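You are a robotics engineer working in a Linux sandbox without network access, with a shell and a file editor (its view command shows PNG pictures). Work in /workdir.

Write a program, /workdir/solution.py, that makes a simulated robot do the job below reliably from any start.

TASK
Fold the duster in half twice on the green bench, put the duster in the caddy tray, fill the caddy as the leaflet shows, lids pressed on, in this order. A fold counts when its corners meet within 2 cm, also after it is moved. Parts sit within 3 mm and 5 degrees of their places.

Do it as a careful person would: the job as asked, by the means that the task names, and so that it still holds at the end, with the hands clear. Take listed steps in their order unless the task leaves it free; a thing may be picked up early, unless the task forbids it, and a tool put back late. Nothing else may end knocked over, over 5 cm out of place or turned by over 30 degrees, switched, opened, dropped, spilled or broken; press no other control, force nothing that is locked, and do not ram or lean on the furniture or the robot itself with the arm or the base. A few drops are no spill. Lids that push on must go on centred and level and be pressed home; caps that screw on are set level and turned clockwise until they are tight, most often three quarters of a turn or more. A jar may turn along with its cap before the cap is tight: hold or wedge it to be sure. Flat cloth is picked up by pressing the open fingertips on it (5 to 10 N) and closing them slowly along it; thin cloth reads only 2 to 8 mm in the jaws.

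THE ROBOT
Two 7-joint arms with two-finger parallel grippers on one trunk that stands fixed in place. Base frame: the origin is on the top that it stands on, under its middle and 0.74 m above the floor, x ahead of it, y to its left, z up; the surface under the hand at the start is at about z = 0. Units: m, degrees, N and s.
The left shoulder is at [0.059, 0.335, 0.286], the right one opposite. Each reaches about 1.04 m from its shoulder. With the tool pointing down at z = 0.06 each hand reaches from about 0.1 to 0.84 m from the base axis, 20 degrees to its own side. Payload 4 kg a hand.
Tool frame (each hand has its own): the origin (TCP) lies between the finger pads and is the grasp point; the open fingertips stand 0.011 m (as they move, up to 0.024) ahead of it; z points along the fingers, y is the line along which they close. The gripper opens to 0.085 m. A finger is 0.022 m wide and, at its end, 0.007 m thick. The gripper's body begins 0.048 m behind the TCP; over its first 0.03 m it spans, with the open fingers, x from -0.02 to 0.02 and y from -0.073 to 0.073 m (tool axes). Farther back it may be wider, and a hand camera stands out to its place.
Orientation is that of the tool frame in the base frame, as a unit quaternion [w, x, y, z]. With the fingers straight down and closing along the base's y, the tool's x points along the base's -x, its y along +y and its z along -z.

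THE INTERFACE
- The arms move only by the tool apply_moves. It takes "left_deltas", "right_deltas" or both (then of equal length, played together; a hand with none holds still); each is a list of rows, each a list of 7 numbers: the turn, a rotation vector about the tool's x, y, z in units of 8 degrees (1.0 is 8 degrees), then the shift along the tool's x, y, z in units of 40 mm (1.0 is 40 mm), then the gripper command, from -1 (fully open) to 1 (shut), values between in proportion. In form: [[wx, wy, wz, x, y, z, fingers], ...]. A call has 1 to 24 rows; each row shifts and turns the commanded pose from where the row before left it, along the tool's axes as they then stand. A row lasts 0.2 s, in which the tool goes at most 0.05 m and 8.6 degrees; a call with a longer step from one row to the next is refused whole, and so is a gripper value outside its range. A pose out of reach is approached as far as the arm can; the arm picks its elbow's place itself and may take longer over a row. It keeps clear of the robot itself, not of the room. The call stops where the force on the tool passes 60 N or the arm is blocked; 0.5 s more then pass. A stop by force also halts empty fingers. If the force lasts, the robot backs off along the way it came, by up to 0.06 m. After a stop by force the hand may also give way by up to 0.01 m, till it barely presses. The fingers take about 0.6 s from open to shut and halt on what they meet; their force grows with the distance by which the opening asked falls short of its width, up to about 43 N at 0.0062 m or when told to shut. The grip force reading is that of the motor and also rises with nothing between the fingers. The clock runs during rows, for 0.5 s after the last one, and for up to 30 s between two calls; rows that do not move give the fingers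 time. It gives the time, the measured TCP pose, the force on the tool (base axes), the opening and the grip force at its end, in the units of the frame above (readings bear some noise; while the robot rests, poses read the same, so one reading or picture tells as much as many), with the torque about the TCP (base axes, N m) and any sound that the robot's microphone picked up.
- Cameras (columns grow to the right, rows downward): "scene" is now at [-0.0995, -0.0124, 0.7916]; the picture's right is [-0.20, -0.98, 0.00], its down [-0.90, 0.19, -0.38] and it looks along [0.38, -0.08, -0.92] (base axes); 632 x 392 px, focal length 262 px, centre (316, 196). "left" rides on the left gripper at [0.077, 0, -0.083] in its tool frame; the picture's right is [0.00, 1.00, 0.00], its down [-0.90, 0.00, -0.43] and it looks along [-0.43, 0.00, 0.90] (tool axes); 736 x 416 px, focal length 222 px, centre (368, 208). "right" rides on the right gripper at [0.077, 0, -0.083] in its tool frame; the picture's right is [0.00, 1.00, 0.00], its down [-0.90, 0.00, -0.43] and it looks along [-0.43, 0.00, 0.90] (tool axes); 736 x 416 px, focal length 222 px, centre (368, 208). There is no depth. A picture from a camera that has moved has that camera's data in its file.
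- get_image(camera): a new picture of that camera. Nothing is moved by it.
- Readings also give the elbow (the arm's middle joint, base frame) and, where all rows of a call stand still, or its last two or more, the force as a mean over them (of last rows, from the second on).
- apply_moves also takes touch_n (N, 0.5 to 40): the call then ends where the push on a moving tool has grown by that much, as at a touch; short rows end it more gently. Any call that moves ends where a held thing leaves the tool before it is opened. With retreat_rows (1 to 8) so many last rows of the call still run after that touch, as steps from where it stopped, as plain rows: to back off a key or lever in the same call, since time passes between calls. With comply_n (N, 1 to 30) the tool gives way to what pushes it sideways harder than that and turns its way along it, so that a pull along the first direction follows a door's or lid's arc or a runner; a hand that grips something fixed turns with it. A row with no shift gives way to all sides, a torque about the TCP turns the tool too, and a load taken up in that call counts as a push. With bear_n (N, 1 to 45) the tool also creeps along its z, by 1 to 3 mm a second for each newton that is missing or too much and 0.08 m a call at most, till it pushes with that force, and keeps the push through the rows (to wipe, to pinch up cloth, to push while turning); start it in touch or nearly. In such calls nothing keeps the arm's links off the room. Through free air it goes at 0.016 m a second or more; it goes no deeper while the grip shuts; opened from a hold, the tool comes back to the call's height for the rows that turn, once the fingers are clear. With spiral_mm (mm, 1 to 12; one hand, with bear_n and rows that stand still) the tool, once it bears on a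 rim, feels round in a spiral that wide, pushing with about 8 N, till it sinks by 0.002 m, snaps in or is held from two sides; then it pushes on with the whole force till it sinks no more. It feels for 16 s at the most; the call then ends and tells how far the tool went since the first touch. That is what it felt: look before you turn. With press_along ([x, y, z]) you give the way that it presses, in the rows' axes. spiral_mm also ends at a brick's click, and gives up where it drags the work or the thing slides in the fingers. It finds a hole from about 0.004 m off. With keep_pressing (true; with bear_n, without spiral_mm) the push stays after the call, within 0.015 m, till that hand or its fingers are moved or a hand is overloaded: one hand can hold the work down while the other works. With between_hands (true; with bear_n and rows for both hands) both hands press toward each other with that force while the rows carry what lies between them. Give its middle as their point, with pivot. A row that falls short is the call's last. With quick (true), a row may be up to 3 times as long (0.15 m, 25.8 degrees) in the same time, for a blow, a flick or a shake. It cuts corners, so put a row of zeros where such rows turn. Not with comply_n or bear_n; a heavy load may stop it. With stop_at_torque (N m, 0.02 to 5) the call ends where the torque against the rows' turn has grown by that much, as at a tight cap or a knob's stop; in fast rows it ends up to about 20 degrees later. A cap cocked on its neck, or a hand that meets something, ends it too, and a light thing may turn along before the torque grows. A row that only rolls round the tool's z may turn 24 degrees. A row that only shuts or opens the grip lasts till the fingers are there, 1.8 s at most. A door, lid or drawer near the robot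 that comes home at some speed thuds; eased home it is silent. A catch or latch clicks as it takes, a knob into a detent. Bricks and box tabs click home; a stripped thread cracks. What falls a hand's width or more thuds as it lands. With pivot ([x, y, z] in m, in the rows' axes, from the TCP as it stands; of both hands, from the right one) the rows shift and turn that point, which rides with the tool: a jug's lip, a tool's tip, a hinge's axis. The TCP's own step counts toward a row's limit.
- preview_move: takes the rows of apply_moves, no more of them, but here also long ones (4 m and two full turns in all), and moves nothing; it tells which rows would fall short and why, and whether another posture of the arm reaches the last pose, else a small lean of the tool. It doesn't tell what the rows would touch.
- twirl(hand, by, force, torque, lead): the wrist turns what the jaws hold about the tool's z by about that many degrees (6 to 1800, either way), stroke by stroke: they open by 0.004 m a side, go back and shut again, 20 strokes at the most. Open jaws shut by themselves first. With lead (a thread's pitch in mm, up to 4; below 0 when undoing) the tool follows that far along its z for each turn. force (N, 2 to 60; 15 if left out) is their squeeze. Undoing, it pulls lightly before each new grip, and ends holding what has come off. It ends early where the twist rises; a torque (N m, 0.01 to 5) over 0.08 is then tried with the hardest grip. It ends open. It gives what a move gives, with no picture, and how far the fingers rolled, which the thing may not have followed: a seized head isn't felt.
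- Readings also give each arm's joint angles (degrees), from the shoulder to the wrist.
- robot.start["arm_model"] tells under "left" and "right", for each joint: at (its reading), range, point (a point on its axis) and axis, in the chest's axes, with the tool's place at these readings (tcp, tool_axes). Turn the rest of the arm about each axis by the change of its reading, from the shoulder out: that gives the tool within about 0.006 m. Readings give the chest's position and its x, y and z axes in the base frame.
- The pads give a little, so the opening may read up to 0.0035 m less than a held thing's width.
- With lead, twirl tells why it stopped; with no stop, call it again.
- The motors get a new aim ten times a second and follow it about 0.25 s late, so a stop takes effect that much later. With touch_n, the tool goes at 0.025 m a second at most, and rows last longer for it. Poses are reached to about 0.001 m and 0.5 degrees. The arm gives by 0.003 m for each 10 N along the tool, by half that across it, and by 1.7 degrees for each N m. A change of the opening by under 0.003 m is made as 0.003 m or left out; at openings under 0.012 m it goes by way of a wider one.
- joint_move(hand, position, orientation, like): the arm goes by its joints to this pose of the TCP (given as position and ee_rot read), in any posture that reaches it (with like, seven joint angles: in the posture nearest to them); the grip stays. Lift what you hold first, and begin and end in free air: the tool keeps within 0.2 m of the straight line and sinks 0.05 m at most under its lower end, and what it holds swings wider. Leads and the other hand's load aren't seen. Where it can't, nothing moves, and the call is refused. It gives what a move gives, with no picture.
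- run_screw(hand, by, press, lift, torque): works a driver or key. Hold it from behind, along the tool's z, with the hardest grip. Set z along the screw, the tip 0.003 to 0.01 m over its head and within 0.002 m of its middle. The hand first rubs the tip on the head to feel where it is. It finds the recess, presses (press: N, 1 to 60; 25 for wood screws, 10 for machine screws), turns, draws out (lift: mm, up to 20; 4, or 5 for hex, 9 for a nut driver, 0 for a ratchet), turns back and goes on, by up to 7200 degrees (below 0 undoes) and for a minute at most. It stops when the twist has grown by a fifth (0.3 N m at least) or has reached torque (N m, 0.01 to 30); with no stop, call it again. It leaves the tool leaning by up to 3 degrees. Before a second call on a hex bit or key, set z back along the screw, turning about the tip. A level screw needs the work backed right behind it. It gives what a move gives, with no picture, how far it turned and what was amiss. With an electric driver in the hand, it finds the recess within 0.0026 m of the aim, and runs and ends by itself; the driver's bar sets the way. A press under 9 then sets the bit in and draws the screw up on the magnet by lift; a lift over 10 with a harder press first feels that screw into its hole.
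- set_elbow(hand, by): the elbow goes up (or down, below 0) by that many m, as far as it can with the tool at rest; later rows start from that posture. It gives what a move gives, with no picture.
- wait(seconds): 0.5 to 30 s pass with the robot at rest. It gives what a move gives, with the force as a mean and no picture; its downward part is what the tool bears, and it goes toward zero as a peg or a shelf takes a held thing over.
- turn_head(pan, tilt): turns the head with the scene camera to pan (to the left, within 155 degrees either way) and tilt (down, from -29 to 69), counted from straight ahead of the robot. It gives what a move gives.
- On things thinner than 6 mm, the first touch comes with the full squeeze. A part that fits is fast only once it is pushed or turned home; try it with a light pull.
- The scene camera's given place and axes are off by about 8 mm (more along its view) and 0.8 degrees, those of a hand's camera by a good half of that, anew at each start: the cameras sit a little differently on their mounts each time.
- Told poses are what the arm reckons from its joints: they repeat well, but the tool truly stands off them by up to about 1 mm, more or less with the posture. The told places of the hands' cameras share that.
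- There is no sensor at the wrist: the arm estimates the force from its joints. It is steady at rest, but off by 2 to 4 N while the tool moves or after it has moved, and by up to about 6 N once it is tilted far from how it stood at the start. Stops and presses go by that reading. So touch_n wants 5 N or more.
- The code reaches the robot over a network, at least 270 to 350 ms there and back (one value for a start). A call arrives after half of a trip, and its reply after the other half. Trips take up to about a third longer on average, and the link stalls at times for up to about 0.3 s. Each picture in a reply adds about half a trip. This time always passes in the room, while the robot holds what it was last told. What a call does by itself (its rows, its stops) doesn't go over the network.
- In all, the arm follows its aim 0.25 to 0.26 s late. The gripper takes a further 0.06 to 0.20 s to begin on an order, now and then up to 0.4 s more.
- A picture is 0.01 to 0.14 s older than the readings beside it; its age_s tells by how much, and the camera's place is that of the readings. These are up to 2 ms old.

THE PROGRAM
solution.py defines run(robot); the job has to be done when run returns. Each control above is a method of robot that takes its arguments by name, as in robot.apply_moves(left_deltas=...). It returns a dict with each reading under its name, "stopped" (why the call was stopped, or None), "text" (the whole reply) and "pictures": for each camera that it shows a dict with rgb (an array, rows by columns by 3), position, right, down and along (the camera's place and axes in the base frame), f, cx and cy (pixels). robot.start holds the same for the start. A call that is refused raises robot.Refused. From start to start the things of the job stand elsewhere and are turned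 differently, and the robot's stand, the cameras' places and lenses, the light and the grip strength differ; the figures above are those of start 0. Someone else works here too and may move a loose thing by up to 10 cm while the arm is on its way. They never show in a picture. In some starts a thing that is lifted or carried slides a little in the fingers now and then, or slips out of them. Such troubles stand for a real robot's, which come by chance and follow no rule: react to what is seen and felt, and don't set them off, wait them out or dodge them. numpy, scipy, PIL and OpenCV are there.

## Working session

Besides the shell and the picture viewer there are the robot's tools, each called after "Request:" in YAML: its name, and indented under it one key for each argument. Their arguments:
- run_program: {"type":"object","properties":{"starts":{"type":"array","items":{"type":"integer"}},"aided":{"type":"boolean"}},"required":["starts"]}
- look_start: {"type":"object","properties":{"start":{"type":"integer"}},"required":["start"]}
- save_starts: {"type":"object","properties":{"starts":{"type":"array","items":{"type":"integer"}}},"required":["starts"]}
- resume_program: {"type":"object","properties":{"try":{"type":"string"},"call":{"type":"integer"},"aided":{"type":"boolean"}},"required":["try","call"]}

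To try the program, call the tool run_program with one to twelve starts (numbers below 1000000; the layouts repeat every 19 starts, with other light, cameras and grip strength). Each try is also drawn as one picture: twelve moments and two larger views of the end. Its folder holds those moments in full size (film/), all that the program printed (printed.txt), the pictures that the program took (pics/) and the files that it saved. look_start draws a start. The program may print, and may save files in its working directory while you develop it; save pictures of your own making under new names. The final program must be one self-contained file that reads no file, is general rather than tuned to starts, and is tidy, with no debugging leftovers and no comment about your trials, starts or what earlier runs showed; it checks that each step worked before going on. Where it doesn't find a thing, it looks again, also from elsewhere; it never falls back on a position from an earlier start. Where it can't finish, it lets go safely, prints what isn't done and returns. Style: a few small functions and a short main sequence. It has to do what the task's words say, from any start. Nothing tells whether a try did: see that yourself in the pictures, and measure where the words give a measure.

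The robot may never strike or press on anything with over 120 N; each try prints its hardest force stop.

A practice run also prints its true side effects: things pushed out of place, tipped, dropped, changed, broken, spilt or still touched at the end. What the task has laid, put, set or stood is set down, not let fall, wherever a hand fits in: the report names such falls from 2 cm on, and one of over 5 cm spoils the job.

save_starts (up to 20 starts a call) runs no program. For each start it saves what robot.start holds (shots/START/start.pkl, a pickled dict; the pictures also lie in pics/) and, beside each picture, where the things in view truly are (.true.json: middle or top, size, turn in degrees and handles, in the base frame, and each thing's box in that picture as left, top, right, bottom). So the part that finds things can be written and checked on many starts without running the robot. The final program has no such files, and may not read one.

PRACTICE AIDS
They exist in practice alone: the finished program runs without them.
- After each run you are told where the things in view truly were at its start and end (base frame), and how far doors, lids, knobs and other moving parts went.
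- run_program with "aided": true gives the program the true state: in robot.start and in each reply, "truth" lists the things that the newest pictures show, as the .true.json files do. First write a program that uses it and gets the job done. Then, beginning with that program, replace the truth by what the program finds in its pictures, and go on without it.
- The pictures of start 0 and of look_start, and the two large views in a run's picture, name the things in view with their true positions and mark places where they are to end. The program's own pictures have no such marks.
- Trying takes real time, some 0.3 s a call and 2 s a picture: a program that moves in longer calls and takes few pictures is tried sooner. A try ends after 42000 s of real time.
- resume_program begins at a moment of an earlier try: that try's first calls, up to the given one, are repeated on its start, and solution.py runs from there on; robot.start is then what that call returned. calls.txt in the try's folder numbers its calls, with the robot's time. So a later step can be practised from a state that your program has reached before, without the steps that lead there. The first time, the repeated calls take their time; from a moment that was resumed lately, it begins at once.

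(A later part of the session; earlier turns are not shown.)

View /workdir/v/a.png

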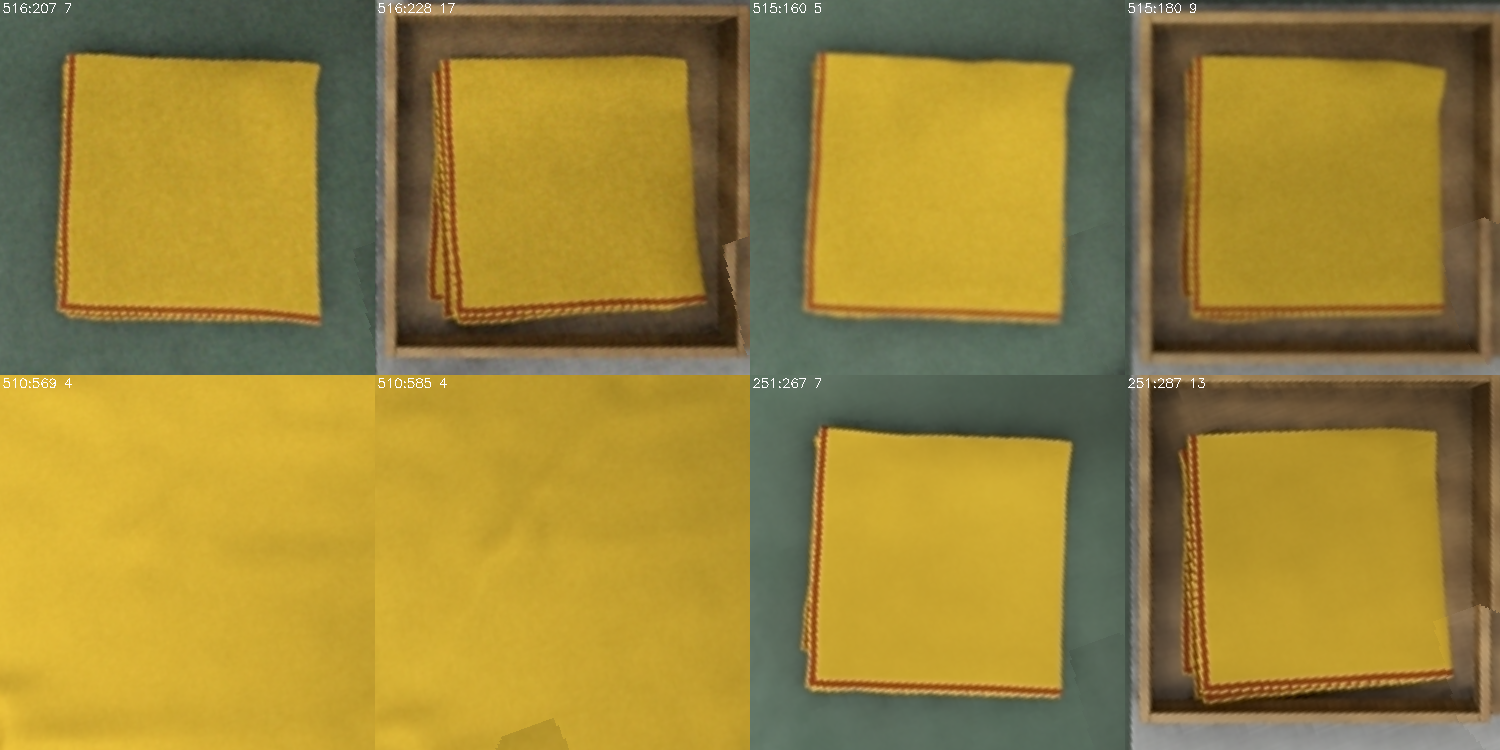

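```bash
cd /workdir && cat > dev/fan.py <<'EOF'
import glob,re,numpy as np
R=np.array([[1,1],[1,-1]])/2**.5
for f in sorted(glob.glob('/workdir/runs/*/log.txt')):
    r=f.split('/')[-2]; b=None
    if int(r[:3])<79: continue
    path=re.search(r'path = \(-0.1, 0.175.*',open(f[:-7]+'solution.py').read())
    for l in open(f):
        m=re.search(r'VIEW \d+ t \d+ L (\w+) \[(-?\d+),(-?\d+)\]',l)
        if m and 'GAP' in l and m[1]!='2':
            C=np.array(eval(l[l.index('[[',l.index('GAP')):]))[[0,3,2,1],:2]; D=np.round((C-C[0])[1:]@R).astype(int)
            if int(m[3])<130: print(r,'bench fan',b[:,0],'rad',b[:,1],' tray fan',D[:,0],'rad',D[:,1],re.search(r'GAP (\d+)',l)[1],m[2],m[3],path and path[0][-38:])
            else: b=D
EOF
python3 dev/fan.py
```

```text
079_start191 bench fan [ -4 -11 -13] rad [ 1 -8 -4]  tray fan [ -8 -16 -15] rad [ 4 -4 -2] 17 368 82 34, 28), (0.05, 0.022, 0.031, -38, 25)
079_start192 bench fan [-4 -4 -1] rad [ 4  5 13]  tray fan [-2  1  4] rad [ 1 -1  4] 8 417 84 34, 28), (0.05, 0.022, 0.031, -38, 25)
079_start195 bench fan [-3 -4  6] rad [ 3  4 11]  tray fan [-2  1  6] rad [-1 -4  1] 9 410 79 34, 28), (0.05, 0.022, 0.031, -38, 25)
079_start197 bench fan [-4 -6  6] rad [ 2  9 12]  tray fan [-6 -6  6] rad [-2  1  1] 13 411 82 34, 28), (0.05, 0.022, 0.031, -38, 25)
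079_start198 bench fan [-2 -2  1] rad [ 2  4 16]  tray fan [-4 -1  6] rad [-2 -4  1] 10 400 84 34, 28), (0.05, 0.022, 0.031, -38, 25)
079_start203 bench fan [-1  0  7] rad [1 1 8]  tray fan [-4  1  8] rad [-2 -5 -1] 12 413 78 34, 28), (0.05, 0.022, 0.031, -38, 25)
094_start190 bench fan [-16 -13   0] rad [ 1  2 11]  tray fan [-12 -10   2] rad [-1 -3  1] 15 411 79 34, 28), (0.05, 0.022, 0.031, -38, 25)
094_start193 bench fan [-8 -4  4] rad [ 2  1 12]  tray fan [-6 -2  4] rad [-2 -6  0] 12 361 84 34, 28), (0.05, 0.022, 0.031, -38, 25)
094_start211 bench fan [-24 -19   0] rad [ 1  1 14]  tray fan [-20 -15   4] rad [ 0 -5  1] 23 413 86 34, 28), (0.05, 0.022, 0.031, -38, 25)
094_start218 bench fan [-8 -8  1] rad [ 1  5 11]  tray fan [-5 -3  6] rad [-2 -1  1] 12 365 78 34, 28), (0.05, 0.022, 0.031, -38, 25)
094_start220 bench fan [-8 -6 52] rad [ 1  3 93]  tray fan [-6 -3 44] rad [-2 -3 18] 58 369 88 34, 28), (0.05, 0.022, 0.031, -38, 25)
094_start224 bench fan [-5 -4  6] rad [ 4  6 13]  tray fan [-3  3  9] rad [ 0 -3  1] 12 415 77 34, 28), (0.05, 0.022, 0.031, -38, 25)
101_start247 bench fan [-2 -3  4] rad [ 2  3 10]  tray fan [-2  3  8] rad [-1 -3  1] 12 413 79 34, 28), (0.05, 0.022, 0.031, -38, 25)
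101_start248 bench fan [ 0 11 -4] rad [ 7 16 12]  tray fan [ 1 28 13] rad [ 4 -2 -1] 32 366 75 34, 28), (0.05, 0.022, 0.031, -38, 25)
101_start250 bench fan [-8 -8  6] rad [ 2  2 12]  tray fan [-8 -6 10] rad [-3 -6 -3] 20 359 85 34, 28), (0.05, 0.022, 0.031, -38, 25)
101_start251 bench fan [-4  0 16] rad [ 1  1 12]  tray fan [-6  0 13] rad [-3 -4 -2] 21 404 80 34, 28), (0.05, 0.022, 0.031, -38, 25)
101_start252 bench fan [-3 -4  4] rad [ 3 10 11]  tray fan [-2 -2  4] rad [1 4 3] 7 409 84 34, 28), (0.05, 0.022, 0.031, -38, 25)
101_start253 bench fan [-5 -1  6] rad [ 2  3 12]  tray fan [-3  2  8] rad [-1 -4  1] 12 412 80 34, 28), (0.05, 0.022, 0.031, -38, 25)
101_start255 bench fan [-11  30  -6] rad [ 59  43 144]  tray fan [-27   4  42] rad [ -4 -23 -28] 79 395 76 34, 28), (0.05, 0.022, 0.031, -38, 25)
101_start256 bench fan [-6 -6  5] rad [ 0  3 11]  tray fan [-7 -6  6] rad [-3 -3  1] 14 354 81 34, 28), (0.05, 0.022, 0.031, -38, 25)
101_start258 bench fan [-4 -9  2] rad [0 9 8]  tray fan [-5 -6  3] rad [-4  1 -1] 9 360 85 34, 28), (0.05, 0.022, 0.031, -38, 25)
101_start262 bench fan [-4 -6  4] rad [ 3  4 13]  tray fan [-4  4 13] rad [-1 -4  0] 17 415 82 34, 28), (0.05, 0.022, 0.031, -38, 25)
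105_start234 bench fan [-1  3  4] rad [ 3  6 11]  tray fan [-4  4  6] rad [-1 -1  1] 10 414 82 34, 28), (0.05, 0.022, 0.031, -38, 25)
105_start236 bench fan [-4 -1  6] rad [ 1 -1 10]  tray fan [-3  1  7] rad [-1 -4  3] 11 415 85 34, 28), (0.05, 0.022, 0.031, -38, 25)
105_start243 bench fan [-2 -4  3] rad [4 3 8]  tray fan [-2 -1  4] rad [ 1 -2  1] 8 410 87 34, 28), (0.05, 0.022, 0.031, -38, 25)
105_start247 bench fan [-4 -3  5] rad [1 1 9]  tray fan [-2  1  8] rad [-1 -2  2] 11 418 82 34, 28), (0.05, 0.022, 0.031, -38, 25)
105_start252 bench fan [-3 -4  4] rad [ 1  5 11]  tray fan [-5 -3  3] rad [-2 -3  0] 9 409 82 34, 28), (0.05, 0.022, 0.031, -38, 25)
105_start253 bench fan [-4 -4  7] rad [ 0 -1  8]  tray fan [-6 -4  6] rad [-4 -6 -1] 13 413 85 34, 28), (0.05, 0.022, 0.031, -38, 25)
105_start255 bench fan [-6 -6  5] rad [ 2  1 11]  tray fan [-4  1  9] rad [-2 -4  4] 14 416 84 34, 28), (0.05, 0.022, 0.031, -38, 25)
105_start256 bench fan [-4 -4  9] rad [-1  2 12]  tray fan [-4 -1  9] rad [-2 -2  2] 14 365 81 34, 28), (0.05, 0.022, 0.031, -38, 25)
105_start262 bench fan [-6 -8 -6] rad [ 3  3 11]  tray fan [-3 -1  4] rad [ 0 -2  2] 8 416 78 34, 28), (0.05, 0.022, 0.031, -38, 25)
106_start496 bench fan [-1 -3  5] rad [ 3  1 11]  tray fan [-1  1  8] rad [ 0 -4  1] 10 414 83 34, 28), (0.05, 0.022, 0.031, -38, 25)
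106_start498 bench fan [ 0 -5  4] rad [ 3  8 11]  tray fan [-2 -4  4] rad [-1  1  2] 7 412 82 34, 28), (0.05, 0.022, 0.031, -38, 25)
106_start503 bench fan [-1 -8  3] rad [ 4  6 11]  tray fan [-3 -3  6] rad [-3 -1  0] 10 365 84 34, 28), (0.05, 0.022, 0.031, -38, 25)
106_start504 bench fan [-3 -4  6] rad [ 3  3 15]  tray fan [-5 -4  5] rad [-1 -4  1] 11 410 81 34, 28), (0.05, 0.022, 0.031, -38, 25)
106_start506 bench fan [-4 -4  9] rad [-1  1  8]  tray fan [-2 -1 13] rad [-4 -5 -2] 16 419 81 34, 28), (0.05, 0.022, 0.031, -38, 25)
106_start508 bench fan [-8 -7  1] rad [ 2  3 13]  tray fan [-6 -4  4] rad [-2 -5  1] 11 410 85 34, 28), (0.05, 0.022, 0.031, -38, 25)
106_start510 bench fan [11 16 -1] rad [15 20  9]  tray fan [10 29 10] rad [ 3 -5 -4] 30 409 77 34, 28), (0.05, 0.022, 0.031, -38, 25)
106_start511 bench fan [-8 -8  3] rad [ 1  3 10]  tray fan [-7 -6  3] rad [-3 -4  1] 11 360 83 34, 28), (0.05, 0.022, 0.031, -38, 25)
```

```bash
cd /workdir && sed -n '/^def pull_flat/,$p' runs/109_start234/solution.py | head -60; grep -h "ACT\|TROUBLE" runs/109_start261/log.txt runs/109_start257/log.txt runs/109_start247/log.txt| tail -40 | cut -c1-120 | tr '\n' ';'
```

```text
def pull_flat(rig, view):
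    ends = (view.quad + np.roll(view.quad, -1, axis=0))[np.argsort(view.size)[:2]] / 2
    line = (ends[0]-ends[1])*np.sign((ends[0]-ends[1])[1]); way=unit(line); span=norm(line)-0.05-2*view.hem_depth
    start, end = holding(rig, [abreast(view.middle, 0.001, (span + pull) * way, close=False) for pull in (0, SIDE-norm(line)+2*view.hem_depth)])
    come_down(rig, view, start, [end], 0)
    log('ACT W')
    wipe(rig, end, 0.02)
    return view.middle
def fold_again(rig, view):
    todo=pop()
    for k,args in enumerate(todo):
        log('ACT',args); EX.update(BASE); EX.update({a.split('=')[0]:float(a.split('=')[1]) for a in args.split(',')}); EX['n']=0
        ends = (view.quad + np.roll(view.quad, -1, axis=0))[np.argsort(view.size)[2:]] / 2
        ends, end = ends[np.argsort(ends @ view.folds().sum(axis=0))], beside(rig, (rig.room.board[0, 3] + 0.39) / 2, 0.31)
        grips, up, down, off = halving(rig, ends + np.outer([-EX['inset']/1000, 0.012], unit(ends[0] - ends[1])), end, 88)
        come_down(rig, view, grips, up + down + off, .045)
        take_both_layers(rig, grips)
        if k==len(todo)-1: break
        with suppress(Slipped): rig.glide({h:[shifted(grips[h],.004*Z)] for h in HANDS},.05)
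        rub(rig, HANDS, EX['ow']/1000, on_top(rig, HANDS, EX['of']))
        with suppress(Slipped): rig.glide({h: [shifted(rig.tool(h), 0.02 * Z)] for h in HANDS}, 0.05)
        rig.glide({h: [raised(rig.tool(h), 0.085)] for h in HANDS}, 0.08)
        view=overview(rig,view.middle); vnote(rig,view); pins(rig,'opened',grips)
        if view.layers!=2 or np.sort(view.size)[2]<.285:
            view=overview(rig,pull_flat(rig,view)); vnote(rig,view); pins(rig,'wiped',grips)
            if view.waviness>.02 or np.sort(view.size)[2]<.28: raise SystemExit
    lay(rig, up, down, off)
    vnote(rig,overview(rig,end + 0.06 * heading(170)))
    raise SystemExit
_advance=advance
def advance(rig,view,attempt):
    try: return _advance(rig,view,attempt)
    except Trouble as t:
        if view.layers==2: log('TROUBLE',t); raise SystemExit
        raise
_faf=flatten_and_fold
def flatten_and_fold(rig,view,attempt):
    if view.layers==2: log('TROUBLE noroom'); raise SystemExit
    return _faf(rig,view,attempt)
EX['n']=10
[  253] ACT Q21;[  389] ACT lo=60,zz=11.5;[  567] ACT lo=34,zz=9;[  931] ACT lo=60,zz=10;[ 1237] ACT lo=60,zz=13;[  248] ACT Q16;[  394] ACT lo=34,zz=9;[  703] ACT lo=60,zz=10;[  924] TROUBLE stopped in row 5 (right hand): the held thing left the tool; the commanded pose is now the measured one;[  243] ACT Q15;[  386] ACT lo=60,zz=10;[  661] ACT lo=60,zz=11.5;[ 1076] TROUBLE stopped in row 4 (left hand): the held thing left the tool; the commanded pose is now the measured one;
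```

```bash
cd /workdir && grep -h "# up\|# lifted\|VIEW" runs/109_start261/log.txt | tail -14 | cut -c1-130; echo; grep -h "# up\|# lifted\|VIEW" runs/109_start257/log.txt | tail -9 | cut -c1-130; echo;  grep -h "# up\|# lifted\|VIEW" runs/107_start236/log.txt | tail -14 | cut -c1-130
```

```text
[  280] VIEW 82 t 176 L None [427,363] [291,290,292,294] w 2 hem 4 open 1.0 D418/415 q3 a1.005 off [3,3,4,1] z[1,1,1,1] hhhh
[  389] VIEW 107 t 226 L 2 [386,440] [149,292,149,295] w 1 hem 4 open 0.51 GAP [2,4] z[3,2,1,1]
[  445]     # up 121 [605,27] u [-140,142,143,-140] v [12,4,7,10] z [2,3,1,1]
[  517]     # lifted 126 [35,27] u [-116,113,125,-130] v [26,24,21,19] z [2,3,1,1]
[  566] VIEW 136 t 298 L 2 [389,433] [145,294,146,288] w 3 hem 8 open 0.51 GAP [5,7] z[3,3,1,1]
[  643]     # up 151 [345,60] u [-140,142,146,-143] v [14,10,11,11] z [3,3,1,1]
[  885]     # lifted 156 [40,60] u [-132,130,134,-134] v [21,18,20,18] z [3,3,1,1]
[  930] VIEW 166 t 402 L 2 [392,432] [294,145,288,145] w 4 hem 7 open 0.51 GAP [4,3] z[2,3,1,1]
[ 1015]     # up 181 [607,47] u [-140,141,143,-141] v [17,11,14,15] z [2,3,1,1]
[ 1148]     # lifted 186 [35,47] u [-131,131,134,-134] v [23,17,20,21] z [2,3,1,1]
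[ 1236] VIEW 196 t 504 L 2 [394,433] [292,145,288,144] w 5 hem 7 open 0.51 GAP [5,2] z[2,3,1,1]
[ 1302]     # up 211 [605,45] u [-141,142,146,-143] v [17,9,13,14] z [2,3,1,1]
[ 1350]     # lifted 216 [27,45] u [-132,129,133,-134] v [23,20,23,21] z [2,3,1,1]
[ 1448] VIEW 230 t 587 L 4 [343,317] [148,157,148,150] w 1 hem 10 open 0.27 GAP 21 [[7,5,5],[20,3,1],[0,0,1],[0,-2,3]]

[  189] VIEW 50 t 106 L None [527,450] open 0.55 0h4 3h3 1h1
[  228] VIEW 68 t 135 L None [427,356] [291,286,284,293] w 4 hem 4 open 0.97 D414/405 q16 a0.982 off [2,3,10,6] z[1,1,13,1] hhhh
[  275] VIEW 85 t 172 L None [424,361] [292,289,290,293] w 3 hem 4 open 0.99 D411/417 q4 a1.000 off [3,2,7,4] z[1,1,13,1] hhhh
[  394] VIEW 109 t 221 L 2 [381,391] [147,295,149,291] w 1 hem 4 open 0.51 GAP [4,4] z[3,4,1,1]
[  473]     # up 123 [344,40] u [-142,139,138,-141] v [13,3,5,10] z [3,4,1,1]
[  646]     # lifted 128 [43,40] u [-132,133,133,-132] v [19,8,10,16] z [3,4,1,1]
[  702] VIEW 138 t 320 L 2 [380,384] [288,147,292,145] w 3 hem 8 open 0.51 GAP [8,4] z[3,6,1,1]
[  754]     # up 153 [605,29] u [-142,135,142,-140] v [17,4,3,15] z [3,5,1,1]
[  828]     # lifted 158 [32,29] u [-131,120,131,-132] v [24,12,11,20] z [2,6,1,1]

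[  506] VIEW 143 t 296 L 2 [383,440] [297,148,294,149] w 1 hem 6 open 0.52 GAP [5,4] z[3,2,1,1]
[  592]     # up 157 [387,43] u [-146,140,144,-143] v [12,5,6,10] z [3,3,1,1]
[  687]     # lifted 162 [53,43] u [-133,118,132,-131] v [22,18,17,21] z [3,3,1,1]
[  753] VIEW 172 t 372 L 2 [381,433] [147,297,144,289] w 3 hem 13 open 0.52 GAP [11,3] z[3,3,1,1]
[  841]     # up 187 [605,59] u [-146,132,144,-143] v [13,12,11,12] z [3,3,1,1]
[  968]     # lifted 192 [99,28] u [-137,119,135,-134] v [20,21,20,20] z [3,2,1,1]
[ 1018] VIEW 202 t 459 L 2 [381,431] [146,297,147,291] w 2 hem 13 open 0.52 GAP [12,3] z[3,3,1,1]
[ 1087]     # up 217 [605,59] u [-145,131,143,-142] v [12,12,12,12] z [3,3,1,1]
[ 1244]     # lifted 222 [31,59] u [-134,116,131,-133] v [22,21,22,20] z [3,3,1,1]
[ 1331] VIEW 232 t 545 L None [383,426] [146,296,145,285] w 4 hem 16 open 0.51 0h2 3-146 1-145 2h3
[ 1376] VIEW 250 t 575 L 2 [383,425] [145,300,145,295] w 2 hem 9 open 0.52 GAP [9,7] z[3,3,1,1]
[ 1457]     # up 265 [400,53] u [-145,136,145,-140] v [17,9,11,18] z [2,3,1,1]
[ 1601]     # lifted 270 [37,53] u [-134,120,131,-133] v [23,20,22,22] z [3,3,1,1]
[ 1697] VIEW 284 t 686 L 4 [342,316] [150,155,145,149] w 2 hem 8 open 0.26 GAP 20 [[3,1,4],[20,0,1],[0,0,1],[0,-2,3]]
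```

```bash
cd /workdir && cat src/30_rig.py
```

```text
class Rig:
    """The robot with what it knows of its surroundings: it plans, moves and looks."""

    def __init__(self, robot):
        self.robot, self.state = robot, robot.start
        self.arms = {h: Arm(robot.start["arm_model"][h], robot.start["chest position"]) for h in HANDS}
        self.opening = dict.fromkeys(HANDS, FULL_OPEN)      # the opening last asked for
        self.mount = {}                                     # corrections before and after a camera's told place
        self.white = {}                                     # each camera's white balance
        self.refused = []                                   # postures that the robot would not go to
        self.room, self.parts, self.heard = None, [], []

    def tool(self, hand):
        w, x, y, z = self.state[hand + "_ee_rot"]
        return pose(self.state[hand + "_position"], Rotation.from_quat([x, y, z, w]).as_matrix())

    def joints(self, hand):
        return np.radians(self.state[hand + "_joint angles"])

    def width(self, hand):
        return self.state[hand + "_grip_width"]

    def force(self, hand):
        return np.array(self.state[hand + "_wrist_force"])

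    # planning

    def body(self, hand, q):
        tool, points, _ = self.arms[hand].forward(q)
        return arm_balls(points[:, [1, 3, 5]], tool, hand_balls(self.opening[hand]))

    def gaps(self, centres, radii, ignore=()):
        """Smallest gap from sets of balls to the room and the loose things."""
        distances = [self.room.distance(centres)]
        for part in self.parts:
            if part.frame is not None and part not in ignore:
                distances.append(part.shape.solids[0].distance(apply(inv(part.frame), centres)))
        return (np.min(distances, axis=0) - radii).min(axis=-1)

    def own_gaps(self, centres, radii):
        """Smallest gap from an arm to both shoulder columns and to itself."""
        columns = np.array([self.arms[h].points[1] - Z * z for h in HANDS for z in np.arange(0, 0.29, 0.04)])
        return np.minimum(ball_gap(centres[:, 11:], radii[11:], columns, np.full(len(columns), 0.056)),
                          ball_gap(centres[:, 21:], radii[21:], centres[:, :7], np.full(7, 0.055)))

    def clearance(self, hand, q, ignore=()):
        """Smallest gap to the room, the loose things and the robot itself, per posture. Parts or hands may be ignored."""
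        centres, radii = self.body(hand, q)
        gaps, other = [self.gaps(centres, radii, ignore), self.own_gaps(centres, radii)], HANDS[hand == "left"]
        if other not in ignore:
            gaps.append(ball_gap(centres, radii + 0.01, *self.body(other, self.joints(other)[None])))
        return np.min(gaps, axis=0)

    def stances(self, holds, square):
        """Poses for a series of holds, each of which gives per hand the place of the shut fingertips, yaw, lean and roll.

        As far as reach and room demand, a hand leans and rolls further, by the same all through; a square hand only leans.
        Also gives the worst shortfall, in metres."""
        hands, shut = list(holds[0]), hand_balls(0.02)[hand_balls(0.02)[:, 2] < -0.015]

        def poses(extra):
            return [np.array([pose(tip, downward(yaw, lean + more[0], roll + more[1])) @ pose(-Z * fingertip(0))
                              for tip, yaw, lean, roll in (hold[hand] for hold in holds)])
                    for hand, more in zip(hands, extra.reshape(-1, 2) * [1, not square])]

        def shortfalls(extra):
            bodies, short = [], []
            for hand, tools in zip(hands, poses(extra)):
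                joints = self.arms[hand].elbow_up(tools)
                centres, radii = arm_balls(joints, tools, shut)
                span = norm(joints[:, 2] - joints[:, 0])
                short += [span - 0.68, 0.31 - span, 0.012 - (self.room.distance(centres) - radii).min(axis=1)]
                bodies += [centres, radii]
            return np.maximum(short + ([0.03 - ball_gap(*bodies)] if len(hands) > 1 else []), 0).ravel()

        extra = optimize.least_squares(lambda x: np.r_[x, 5000 * shortfalls(x)], np.zeros(2 * len(hands)), max_nfev=40).x
        return [dict(zip(hands, frames)) for frames in zip(*poses(extra))], shortfalls(extra).max()

    def follow(self, hand, q, rows, gap, ignore=()):
        """Trace rows from each posture; gives the postures on the way and the joint slack (below 0: no good)."""
        arm, trace, fine = self.arms[hand], [q], np.ones(len(q), bool)
        for frame in rows[1:]:
            q = q.copy()
            if fine.any():
                q[fine], fine[fine] = arm.solve(frame, q[fine], 6)
            fine &= np.abs(q - trace[-1]).max(axis=1) < 0.45
            trace.append(q)
        trace, ramp = np.stack(trace, axis=1), 0.003 * (np.arange(len(rows)) - 2)
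        slack = np.where(fine, arm.slack(trace[:, 1:]).min(axis=1), -1)
        for i in np.flatnonzero(slack > 0):
            gaps = self.clearance(hand, trace[i], ignore)
            if (gaps < np.minimum(gap, np.minimum(gaps[0] + ramp, max(gaps[-1], 0.007) + ramp[::-1]))).any():
                slack[i] = -1
        return trace, slack

    def traces(self, hand, rows, ignore=()):
        """The ways in which the arm can play these rows, best first, and their merits."""
        arm, q = self.arms[hand], self.arms[hand].postures(rows[0])
        q = q[(arm.slack(q) > 0) & (self.clearance(hand, q, ignore) > 0.002)] if len(q) else q
        if len(q) == 0:
            return q[:, None], []
        trace, slack = self.follow(hand, q, rows, -0.002, ignore)
        elbows = arm.forward(trace.reshape(-1, 7))[1][:, 3].reshape(len(q), -1, 3)
        merit = (np.minimum(slack, 20) + 40 * elbows[:, 0, 2] + 400 * self.room.distance(elbows).min(axis=1).clip(max=0.125)
                 - 3 * np.abs(q - self.joints(hand)).max(axis=1))
        order = [i for i in np.argsort(-merit) if slack[i] > 0]
        return trace[order], merit[order]

    def way(self, hand, frames, ignore=()):
        """A clear way to the first pose, in a posture from which straight moves lead through the others, or None.

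        It has three parts: straight legs, postures to swing through, and straight legs again."""
        here, q, work = self.tool(hand), self.joints(hand)[None], rough_rows(frames)[0]
        for top in (0, 0.1, 0.135, 0.17, 0.22):
            legs = [raised(here, top), raised(frames[0], top), frames[0]]
            trace, slack = self.follow(hand, q, rough_rows([here, *legs])[0], 0.012)
            if slack[0] > 0 and self.follow(hand, trace[:, -1], work, -0.002, ignore)[1][0] > 2:
                return legs, [], []
        up, over = raised(here, 0.15), raised(frames[0], 0.15)
        for before, after in (([up, self.in_the_open(up)], [self.in_the_open(over), over]),
                              ([up], [over]), ([up], []), ([here], [over]), ([raised(here, 0.25)], [over])):
            trace, slack = self.follow(hand, q, rough_rows([here, *before])[0], 0.012)
            goals = self.traces(hand, rough_rows([*after, frames[0], *frames])[0], ignore)[0][:, 0]
            if len(goals) and len(after) > 1:
                goals = goals[self.follow(hand, goals, rough_rows(after)[0], 0.012)[1] > 0]
            if (slack[0] > 0 or before[0] is here) and (swings := self.swing_route(hand, trace[0, -1], goals)):
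                return before, swings, [*after, frames[0]]
        return None

    def in_the_open(self, frame):
        """A pose drawn back from the nook between the leaflet and the walls, where the arm has no room to swing."""
        x, y, _ = frame[:3, 3] - self.room.board[:3, 3]
        return shifted(frame, (-0.02 - x, max(-0.3 - y, 0), 0)) if x > 0.08 and y < -0.2 else frame

    def paired_postures(self, paths):
        """Postures from which both arms can play their paths together without meeting."""
        options = [self.traces(h, rows, ignore=HANDS) for h, rows in zip(HANDS, rough_rows(*(paths[h] for h in HANDS)))]
        bodies = [[self.body(h, trace[::2]) for trace in traces[:20]] for h, (traces, _) in zip(HANDS, options)]
        best, chosen = -np.inf, None
        for (i, left), (j, right) in itertools.product(*map(enumerate, bodies)):
            merit = options[0][1][i] + options[1][1][j]
            if merit + 30 > best and (gap := ball_gap(*left, *right).min()) > 0.012 and merit + min(500 * gap, 30) > best:
                best, chosen = merit + min(500 * gap, 30), {"left": options[0][0][i, 0], "right": options[1][0][j, 0]}
        return chosen

    def swing_route(self, hand, q, goals):
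        """Postures, joined by clear joint moves, that lead from one to any of the goal postures."""
        if not (goals := [goal for goal in goals if all(norm(goal - other) > 0.3 for other in self.refused)]):
            return None
        arm, rng = self.arms[hand], np.random.default_rng(1 + len(self.refused))
        gaps = [self.clearance(hand, p[None])[0] for p in (q, goals[0])]

        def clear(a, b, margin):
            path = np.linspace(a, b, 3 + int(np.abs(b - a).max() / 0.06))
            away = np.minimum(np.abs(path - q).max(axis=1), np.abs(path[:, None] - np.array(goals)).max(axis=2).min(axis=1))
            return (self.clearance(hand, path) > np.minimum(margin, min(gaps) - 0.004 + 0.1 * away)).all()

        for goal in goals[:8]:
            if clear(q, goal, 0.025):
                return [goal]
        for margin in (0.025, 0.008):
            trees = [[q]], [[goal] for goal in goals[:8]]    # routes that lead away from either end
            for attempt in range(500):
                middle = q + rng.random() * (goals[attempt % len(goals[:8])] - q) + np.radians([0, -15, 0, 0, 0, 0, 0])
                via = np.clip(middle + rng.normal(0, 0.15 + attempt / 700, 7), arm.low + 0.2, arm.high - 0.2)
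                if self.clearance(hand, via[None])[0] > margin:
                    nearest = [sorted(tree, key=lambda route: len(route) + 2 * norm(route[-1] - via))[:2] for tree in trees]
                    out, back = (next((route + [via] for route in routes if clear(route[-1], via, margin)), None) for routes in nearest)
                    if out and back:
                        return out[1:-1] + back[::-1]
                    if out or back:
                        trees[not out].append(out or back)
        return None

    # moving

    def command(self, hand):
        return 1 - 2 * self.opening[hand] / FULL_OPEN

    def play(self, rows, **options):
        """Run rows, and make sure that nothing cut them short but a touch or a seat that they felt for."""
        for first in range(0, len(next(iter(rows.values()))), 24):
            self.state = self.robot.apply_moves(
                **{h + "_deltas": np.asarray(r, float)[first:first + 24].tolist() for h, r in rows.items()}, **options)
            self.heard.append(str(self.state.get("heard")))
            stop = self.state["stopped"] or next((f"{k}: {v}" for k, v in self.state.items() if "out of reach" in k), None)
            if stop and ("as much as was asked" in stop or "it sank" in stop):
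                return True
            if stop:
                raise (Slipped if "left the tool" in stop else Trouble)(stop)
        return False

    def glide(self, paths, speed=0.15, spin=30, **options):
        """Move hands together along straight legs, starting and ending gently. Tells whether a touch ended it."""
        frames = spaced([np.array([self.tool(h), *p]) for h, p in paths.items()], speed, spin, ease="touch_n" not in options)
        rows = {}
        for hand, path in zip(paths, frames):
            steps = inv(path[:-1]) @ path[1:]
            rows[hand] = np.c_[Rotation.from_matrix(steps[:, :3, :3]).as_rotvec(degrees=True) / 8, steps[:, :3, 3] / 0.04,
                               np.full(len(steps), self.command(hand))]
        return self.play(rows, **options)

    def jaws(self, openings, rows=1, **options):
        """Bring the fingers to these openings, spread over so many rows."""
        moves = {}
        for hand, opening in openings.items():
            before = 1 - 2 * min(self.width(hand), FULL_OPEN) / FULL_OPEN
            self.opening[hand] = opening
            moves[hand] = np.c_[np.zeros((rows, 6)), np.linspace(before, self.command(hand), rows + 1)[1:].clip(-1, 1)]
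        self.play(moves, **options)

    def swing(self, hand, goal):
        """Go to a posture by the joints, in pieces short enough to stay near the straight line."""
        q = self.joints(hand)
        tools = self.arms[hand].forward(np.linspace(q, goal, 15))[0]
        line = np.linspace(tools[0, :3, 3], tools[-1, :3, 3], 15)
        if norm(tools[:, :3, 3] - line).max() > 0.14 or tools[:, 2, 3].min() < line[:, 2].min() - 0.035:
            self.swing(hand, (q + goal) / 2)
            return self.swing(hand, goal)
        x, y, z, w = Rotation.from_matrix(tools[-1, :3, :3]).as_quat().tolist()
        try:
            self.state = self.robot.joint_move(hand=hand, position=tools[-1, :3, 3].tolist(), orientation=[w, x, y, z],
                                               like=np.degrees(goal).tolist())
        except self.robot.Refused as refusal:
            self.refused.append(goal)
            raise Trouble(f"joint move refused: {refusal}") from None
        if self.state["stopped"]:
            raise Trouble(self.state["stopped"])

    def go(self, hand, way):
        before, swings, after = way
        if len(before) and np.abs(np.array(before) - self.tool(hand)).max() > 0.002:
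            self.glide({hand: before}, 0.2, 40)
        for q in swings:
            self.swing(hand, q)
        if len(after):
            self.glide({hand: after}, 0.2, 40)

    def travel(self, hand, *frames, ignore=()):
        """Go through free air to the first pose, ready to go on through the others."""
        if not (way := self.way(hand, frames, ignore)):
            raise NoRoom(f"the {hand} arm has no clear way to {frames[0][:3, 3].round(2)}")
        self.go(hand, way)

    def line_up(self, paths):
        """Bring one hand or both to the start of their paths."""
        if len(paths) == 1:
            return self.travel(*paths, *next(iter(paths.values())))
        goals = self.paired_postures(paths)
        for hand in HANDS:
            if not goals or not (swings := self.swing_route(hand, self.joints(hand), [goals[hand]])):
                raise NoRoom("the arms cannot work together there")
            self.go(hand, ([], swings, paths[hand][:1]))

    def settle(self, hand, frame, within=0.0005):
        """Take out what is left of the error after a move."""
        for _ in range(3):
            error = inv(self.tool(hand)) @ frame
            if norm(error[:3, 3]) < within and Rotation.from_matrix(error[:3, :3]).magnitude() < 12 * within:
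                return
            self.glide({hand: [frame]}, 0.05, 15)
```

```bash
cd /workdir && for f in runs/09[4-9]*/log.txt runs/10*/log.txt; do grep -B2 "TROUBLE.*left the tool" $f | cut -c1-90 | tr '\n' '|' | sed "s#^#${f:5:12} #"; grep -q "TROUBLE.*left the tool" $f && echo; done; cat runs/110*/printed.txt | sort | uniq -c | cut -c1-150; grep -n "def spaced" -A22 src/*.py | cut -d- -f3- 
```

```text
106_start498 [ 2029]   gripped 0.0007 37.7|[ 2037]   call 413 stopped in row 24 (right hand): the held thing left the tool; the comma|[ 2037] TROUBLE stopped in row 24 (right hand): the held thing left the tool; the commande|
107_start234 [ 1192]     # lifted 206 [40,56] u [-134,123,131,-134] v [21,19,21,20] z [3,3,1,1]|[ 1328]   call 210 stopped in row 4 (right hand): the held thing left the tool; the comman|[ 1328] TROUBLE stopped in row 4 (right hand): the held thing left the tool; the commanded|
108_start241 [  415]   shut 121 [(0.0048, 12)]|[  621]   call 128 stopped in row 2 (left hand): the held thing left the tool; the command|[  621] TROUBLE stopped in row 2 (left hand): the held thing left the tool; the commanded |
108_start257 [  998]   # K [43,49] hz [41,36,31,32] x [-132,-125,-136,-137] y [1,-2,0,-7] gap 14|[ 1048]   call 180 stopped in row 10 (left hand): the held thing left the tool; the comman|[ 1048] TROUBLE stopped in row 10 (left hand): the held thing left the tool; the commanded|
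109_start247 [  802]     # lifted 153 [28,48] u [-131,131,134,-132] v [30,16,19,27] z [3,3,1,2]|[ 1076]   call 157 stopped in row 4 (left hand): the held thing left the tool; the command|[ 1076] TROUBLE stopped in row 4 (left hand): the held thing left the tool; the commanded |
109_start257 [  828]     # lifted 158 [32,29] u [-131,120,131,-132] v [24,12,11,20] z [2,6,1,1]|[  924]   call 162 stopped in row 5 (right hand): the held thing left the tool; the comman|[  924] TROUBLE stopped in row 5 (right hand): the held thing left the tool; the commanded|
      1 Not done: fill the caddy (the brown lid is not in its place).
      1 Not done: fill the caddy (the cleaner bottle is not in its place).
      1 Not done: fold the duster and put it in the tray, fill the caddy (the duster is not folded and in the tray).
      9 The duster lies folded in the tray and the caddy is filled.
      2 black tin: the black tin is not where it should be; trying again
      1 brown lid: stopped in row 12 (right hand): the held thing left the tool; the commanded pose is now the measured one; trying again
      2 brown tin: the brown tin is not where it should be; trying again
      1 brush: the brush does not sit in its place; trying again
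      1 brush: the brush is not where it should be; trying again
     10 cleaner bottle: joint move refused: it found no way there; nothing moved; trying again
      3 duster: the fingers do not hold both layers of the duster; trying again
src/10_geom.py:98:def spaced(frames, speed, spin, ease=True):
    """Cut a path of poses per hand into rows of 0.2 s that all hands play together."""
    legs = [np.maximum(norm(np.diff(f[:, :3, 3], axis=0)) / speed, np.degrees(Rotation.from_matrix(
        np.swapaxes(f[:-1, :3, :3], 1, 2) @ f[1:, :3, :3]).magnitude()) / spin) for f in frames]
    times = np.r_[0, np.cumsum(np.max(legs, axis=0) + 1e-5)]
    count = int(np.ceil(times[-1] / 0.2 * (4 / 3 if ease else 1)))
    middle = np.arange(count) + 0.5
    pace = np.minimum(1, np.minimum(middle, count - middle) * 4 / count) if ease else np.ones(count)
    when = np.minimum(np.r_[0, np.cumsum(pace)] / pace.sum() * times[-1], times[-1])
    paths = []
    for f in frames:
        path = np.tile(np.eye(4), (count + 1, 1, 1))
        path[:, :3, :3] = Slerp(times, Rotation.from_matrix(f[:, :3, :3]))(when).as_matrix()
        path[:, :3, 3] = np.transpose([np.interp(when, times, f[:, k, 3]) for k in range(3)])
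        paths.append(path)
    return paths


def rough_rows(*paths):
    """Paths cut finely enough to plan with."""
    return spaced([np.array([p[0], *p]) for p in paths], 0.15, 50, ease=False)
```

```bash
cd /workdir && cat > /tmp/e.py <<'EOF'
import sys,re; sys.path.insert(0,'/workdir/dev')
from ed import *
s=open('src/85_cloth.py').read(); a=s.index('def dent('); b=s.index('def take_both_layers'); open('dev/notes.py','a').write(s[a:b].rstrip()+'\n'); open('src/85_cloth.py','w').write(s[:a]+s[b:])
swap('85_cloth', take_both_layers='''def take_both_layers(rig, grips, pressing):
    """Pinch the doubled duster at its crease and tip that up, so that both layers rise as one ridge for the other hand.

    Tells whether that hand has them both."""
    left, right = (apply(grips[hand], Z * fingertip(0)) for hand in HANDS)
    tipped = about(right, spun(20, unit(np.cross(left - right, Z)))) @ grips["right"]
    rig.glide({"left": [shifted(grips["left"], 0.05 * Z)]}, 0.05)
    shut_on(rig, ["right"], on_top(rig, ["right"], 7))
    rig.glide({"right": [shifted(tipped, 0.015 * Z)]}, 0.05)
    rig.jaws({"left": 0.034})
    rig.glide({"left": [shifted(grips["left"], 0.009 * Z)]}, 0.05)
    if pressing:
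        rub(rig, ["left"], 0, on_top(rig, ["left"], 5))
    else:
        with suppress(Slipped):    # layers that shift between the fingers
            rig.jaws({"left": 0}, 10)
    rig.play({"left": [[0] * 6 + [1]]})
    log('ACT G' + 'p' * pressing + mm([rig.width('left') * 10, rig.width('right') * 10]))
    return rig.width("left") > 0.0026
''', fold_again='''def fold_again(rig, view):
    """Fold the doubled duster across. Pressing on its open edge may shift the layers, so that is left for a second try."""
    for pressing in (False, True):
        ends = (view.quad + np.roll(view.quad, -1, axis=0))[np.argsort(view.size)[2:]] / 2
        ends, end = ends[np.argsort(ends @ view.folds().sum(axis=0))], beside(rig, (rig.room.board[0, 3] + 0.39) / 2, 0.31)
        grips, up, down, off = halving(rig, ends + np.outer([-0.025, 0.012], unit(ends[0] - ends[1])), end, 88)
        come_down(rig, view, grips, up + down + off, 0.045)
        if take_both_layers(rig, grips, pressing):
            carry(rig, stepped(grips, 0.02 * Z), 0.05)
            lay(rig, up, down, off)
            return end + 0.06 * heading(170)
        rig.glide({hand: [shifted(grips[hand], 0.004 * Z)] for hand in HANDS}, 0.05)
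        smooth_out(rig, HANDS, 0 * Z)
        view = overview(rig, view.middle)
        vnote(rig, view)
        if view.layers != 2:
            break
    return view.middle
''', hang='''def hang(rig, spot, yaw, opening):
    """Lift the duster by one spot till it falls open, and trail it onto the bench."""
    spot = level(spot, ground(rig, spot[None])[0] + 0.04)
    trail = [(beside(rig, x, 0.41) + z * Z, 270, 0, 0) for x, z in ((0.26, 0.39), (0.27, 0.335), (0.56, 0.04), (0.6, 0.012))]
    above, *moves = (holding(rig, [{"left": hold}])[0] for hold in [(spot, yaw, 0, 0), (level(spot, 0.15), yaw, 0, 0), *trail])
    rig.jaws({"left": opening})
    rig.travel("left", above["left"], *(move["left"] for move in moves))
    rig.glide({"left": [shifted(above["left"], -0.055 * Z)]}, 0.015, touch_n=6)
    shut_on(rig, ["left"], 7)
    log('ACT H' + mm([opening, rig.width('left') * 10]))
    cnote(rig, 'pinched', ['left'])
    carry(rig, moves[:2], 0.15)
    cnote(rig, 'hung', ['left'], 'scene')
    carry(rig, moves[2:], 0.12)
    release(rig, stepped(moves[-1], 0.06 * Z), 0.025)
    return beside(rig, 0.46, 0.4)


def free_spot(rig, view):
    """A spot well inside the duster at which the fingers have room, best near a true corner."""
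    inside = ndimage.distance_transform_edt(view.mask)
    spots = view.points(np.argwhere(inside > min(22, inside.max() / 2))[::20])
    aim = next((corner.point for corner in view.corners if corner.hemmed), beside(rig, 0.3, 0.4))
    return spots[np.argmax(rig.gaps(spots[:, None] * [1, 1, 0] + 0.05 * Z, 0).clip(max=0.045) - 0.02 * norm(aim - spots))]


def unfold(rig, view):
    """Undo a poor fold: lift the duster by the very edge of the layer that juts out most."""
    for spot, outward in view.jutting_edges()[:40:8]:
        with suppress(NoRoom):
            if ground(rig, spot[None])[0] == 0:
                return hang(rig, spot + 0.002 * outward, facing(np.cross(Z, outward)), 0.045)
    raise NoRoom("no edge of the duster is within reach")
''')
sub('85_cloth','return hang(rig, view)','return hang(rig, free_spot(rig, view), 200, 0.035)',
 '(0.05, 0.022, 0.031, -38, 25)','(0.05, 0.022, 0.031, -41, 25)',
 '''    return flatten_and_fold(rig, view, attempt)
''','''    if view.stacked and on_bench(rig, view):
        with suppress(NoRoom):
            return unfold(rig, view)
    return flatten_and_fold(rig, view, attempt)
''')
sub('80_cloth_see','self.waviness < 0.012 and self.hem_depth < 0.02','self.waviness < 0.012 and self.hem_depth < 0.0145',
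'''    def one_hem(self, a, b):''','''    def jutting_edges(self):
        """The middles and outward normals of straight stretches of hem, first those that jut out most from the other layers."""
        normals, hemmed = self.rim
        around = (np.arange(len(hemmed))[:, None] + np.arange(-28, 29)) % len(hemmed)
        outward, depths = unit(normals[around].sum(axis=1)), np.arange(0, 0.03, 0.001)[:, None]
        straight = np.flatnonzero((hemmed[around] & (angle_between(normals[around], outward[:, None]) < 20)).mean(axis=1) > 0.95)
        jut = (depths * (self.at(self.any_hem, self.outline - depths[..., None] * outward) > 0.25)).max(axis=0)
        merit = np.median(jut[around], axis=1) + 0.3 * norm(self.outline - self.middle)
        return [(self.outline[i], outward[i]) for i in straight[np.argsort(-merit[straight])]]

    @property
    def stacked(self):
        """Whether the duster lies folded once or twice, however poorly."""
        return any(np.abs(np.sort(self.size) - np.multiply(sizes, SIDE / 2) - 0.008).max() < 0.025 for sizes in FOLDED.values()) and self.waviness < 0.02

    def one_hem(self, a, b):''',
'for layers, sizes in ((2, (1, 1, 2, 2)), (4, (1, 1, 1, 1))):','for layers, sizes in FOLDED.items():',
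'CELL = 0.001\n','CELL = 0.001\nFOLDED = {2: (1, 1, 2, 2), 4: (1, 1, 1, 1)}    # for so many layers, the lengths of the edges in half sides\n')
EOF
python3 /tmp/e.py; grep -n "def facing" -A3 src/85_cloth.py; grep -n "def downward" -A6 src/*.py; cat > dev/t_jut.py <<'EOF'
from useq import *
T=[]
for run in sys.argv[1:]:
    R=Run(run)
    for n,V,P in overviews(R):
        if V.area<.62 and V.stacked and not V.layers:
            im=top(V,P,.17,250); cv2.putText(im,f'{run[-3:]}:{n} {V.hem_depth*1000:.0f}',(2,12),0,.42,(255,255,255),1)
            for p,o in V.jutting_edges()[:1]:
                px=lambda q:tuple(np.int32((.17-(q-V.middle))[1::-1]/.34*250).tolist()); a=np.cross(Z,o)*.0225
                for s in (a,-a): cv2.line(im,px(p+s-.009*o),px(p+s+.013*o),(255,0,0),1)
            T.append(im)
T+=[T[0]*0]*(-len(T)%6); cv2.imwrite('/workdir/v/a.png',np.vstack([np.hstack(T[i:i+6]) for i in range(0,len(T),6)]))
EOF
cd dev; time timeout 560 python3 t_jut.py 110_start514 106_start495 106_start512 106_start494
```

```text
61:def facing(line):
62-    """The yaw at which the left hand's fingers close across a line."""
63-    return (bearing(line) - 35) % 180 + 125
64-
src/10_geom.py:93:def downward(yaw=0.0, lean=0.0, roll=0.0):
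src/10_geom.py-94-    """Tool axes with the fingers down. The camera looks towards `yaw`; `lean` tips the fingers that way too."""
src/10_geom.py-95-    return Rotation.from_euler("ZXY", [yaw, roll, -lean], degrees=True).as_matrix() * [-1, 1, -1]
src/10_geom.py-96-
src/10_geom.py-97-
src/10_geom.py-98-def spaced(frames, speed, spin, ease=True):
src/10_geom.py-99-    """Cut a path of poses per hand into rows of 0.2 s that all hands play together."""
real	0m46.905s
user	0m47.712s
sys	0m1.988s
```

View /workdir/v/a.png

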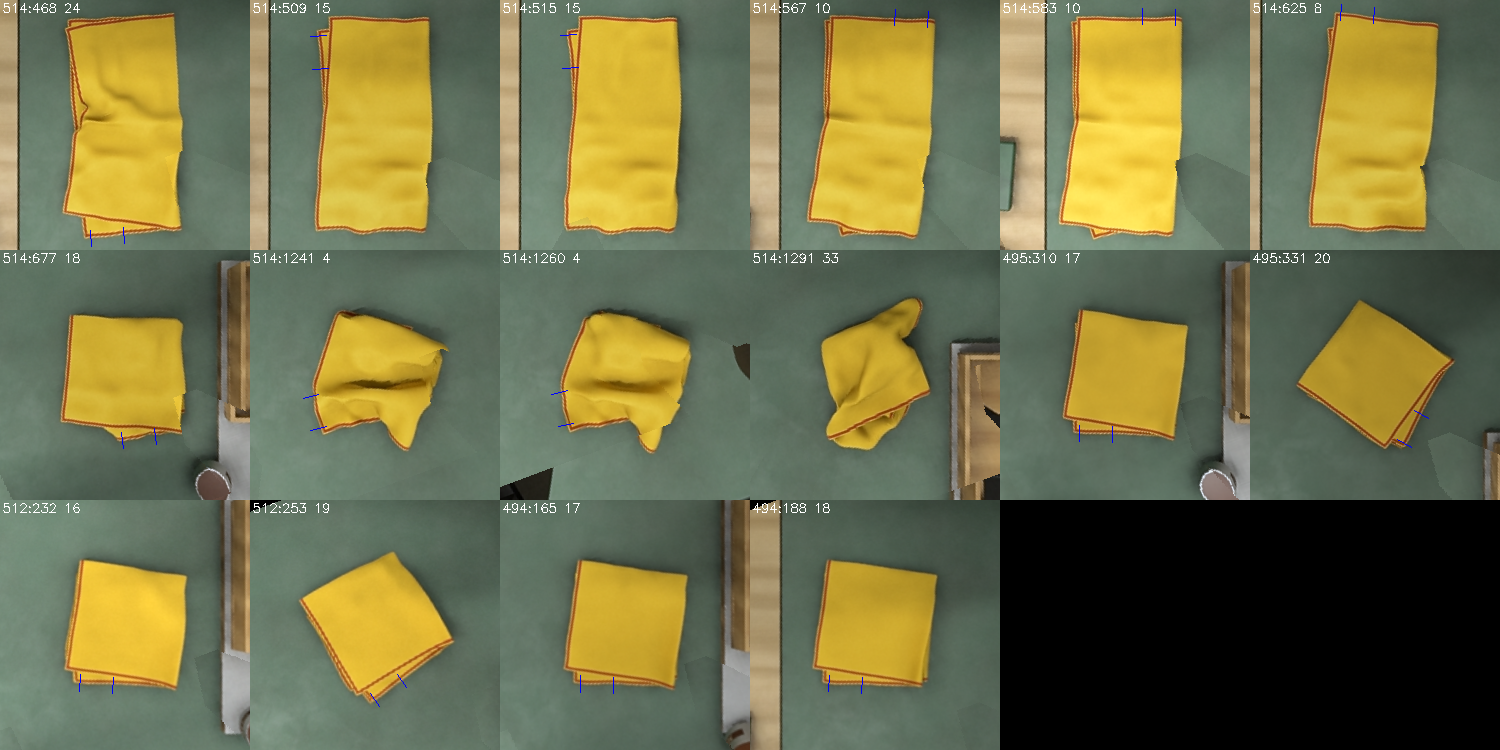

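```bash
cd /workdir && cat > /tmp/e.py <<'EOF'
import sys,re; sys.path.insert(0,'/workdir/dev')
from ed import *
sub('85_cloth',"fingers close across a line.","fingers close along a line.")
sub('80_cloth_see','''        return any(np.abs(np.sort(self.size) - np.multiply(sizes, SIDE / 2) - 0.008).max() < 0.025 for sizes in FOLDED.values()) and self.waviness < 0.02
''','''        return min(map(self.misfit, FOLDED)) < 0.03 and self.waviness < 0.03 and len(self.jutting_edges()) > 70
''','''        for layers, sizes in FOLDED.items():
            if (self.waviness < 0.012 and self.hem_depth < 0.0145
                    and np.abs(np.sort(self.size) - np.multiply(sizes, SIDE / 2) - 0.005).max() < 0.012):
                return layers
        return None
''','''        neat = self.waviness < 0.012 and self.hem_depth < 0.0145
        return next((layers for layers in FOLDED if neat and self.misfit(layers) < 0.012), None)
''','''    @property
    def stacked(self):''','''    def misfit(self, layers):
        """By how much the sides differ at most from those of a duster folded into so many layers."""
        return np.abs(np.sort(self.size) - np.multiply(FOLDED[layers], SIDE / 2) - 0.005).max()

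    @property
    def stacked(self):''')
EOF
python3 /tmp/e.py; cat > dev/exp43.py <<'EOF'
def main(robot):
    rig,view=resumed(robot,514)
    middle=fold_again(rig,view)
    for k in range(2):
        view=overview(rig,middle); vnote(rig,view); log('stacked',view.stacked)
        if k==1: break
        middle=unfold(rig,view)
EOF
bash dev/build.sh dev/notes.py dev/exp40.py dev/exp43.py; cd dev; timeout 560 python3 t_jut.py 110_start514 101_start260 101_start255; cp ../v/a.png ../v/b.png
```

```text
DUPLICATES ['run']
```

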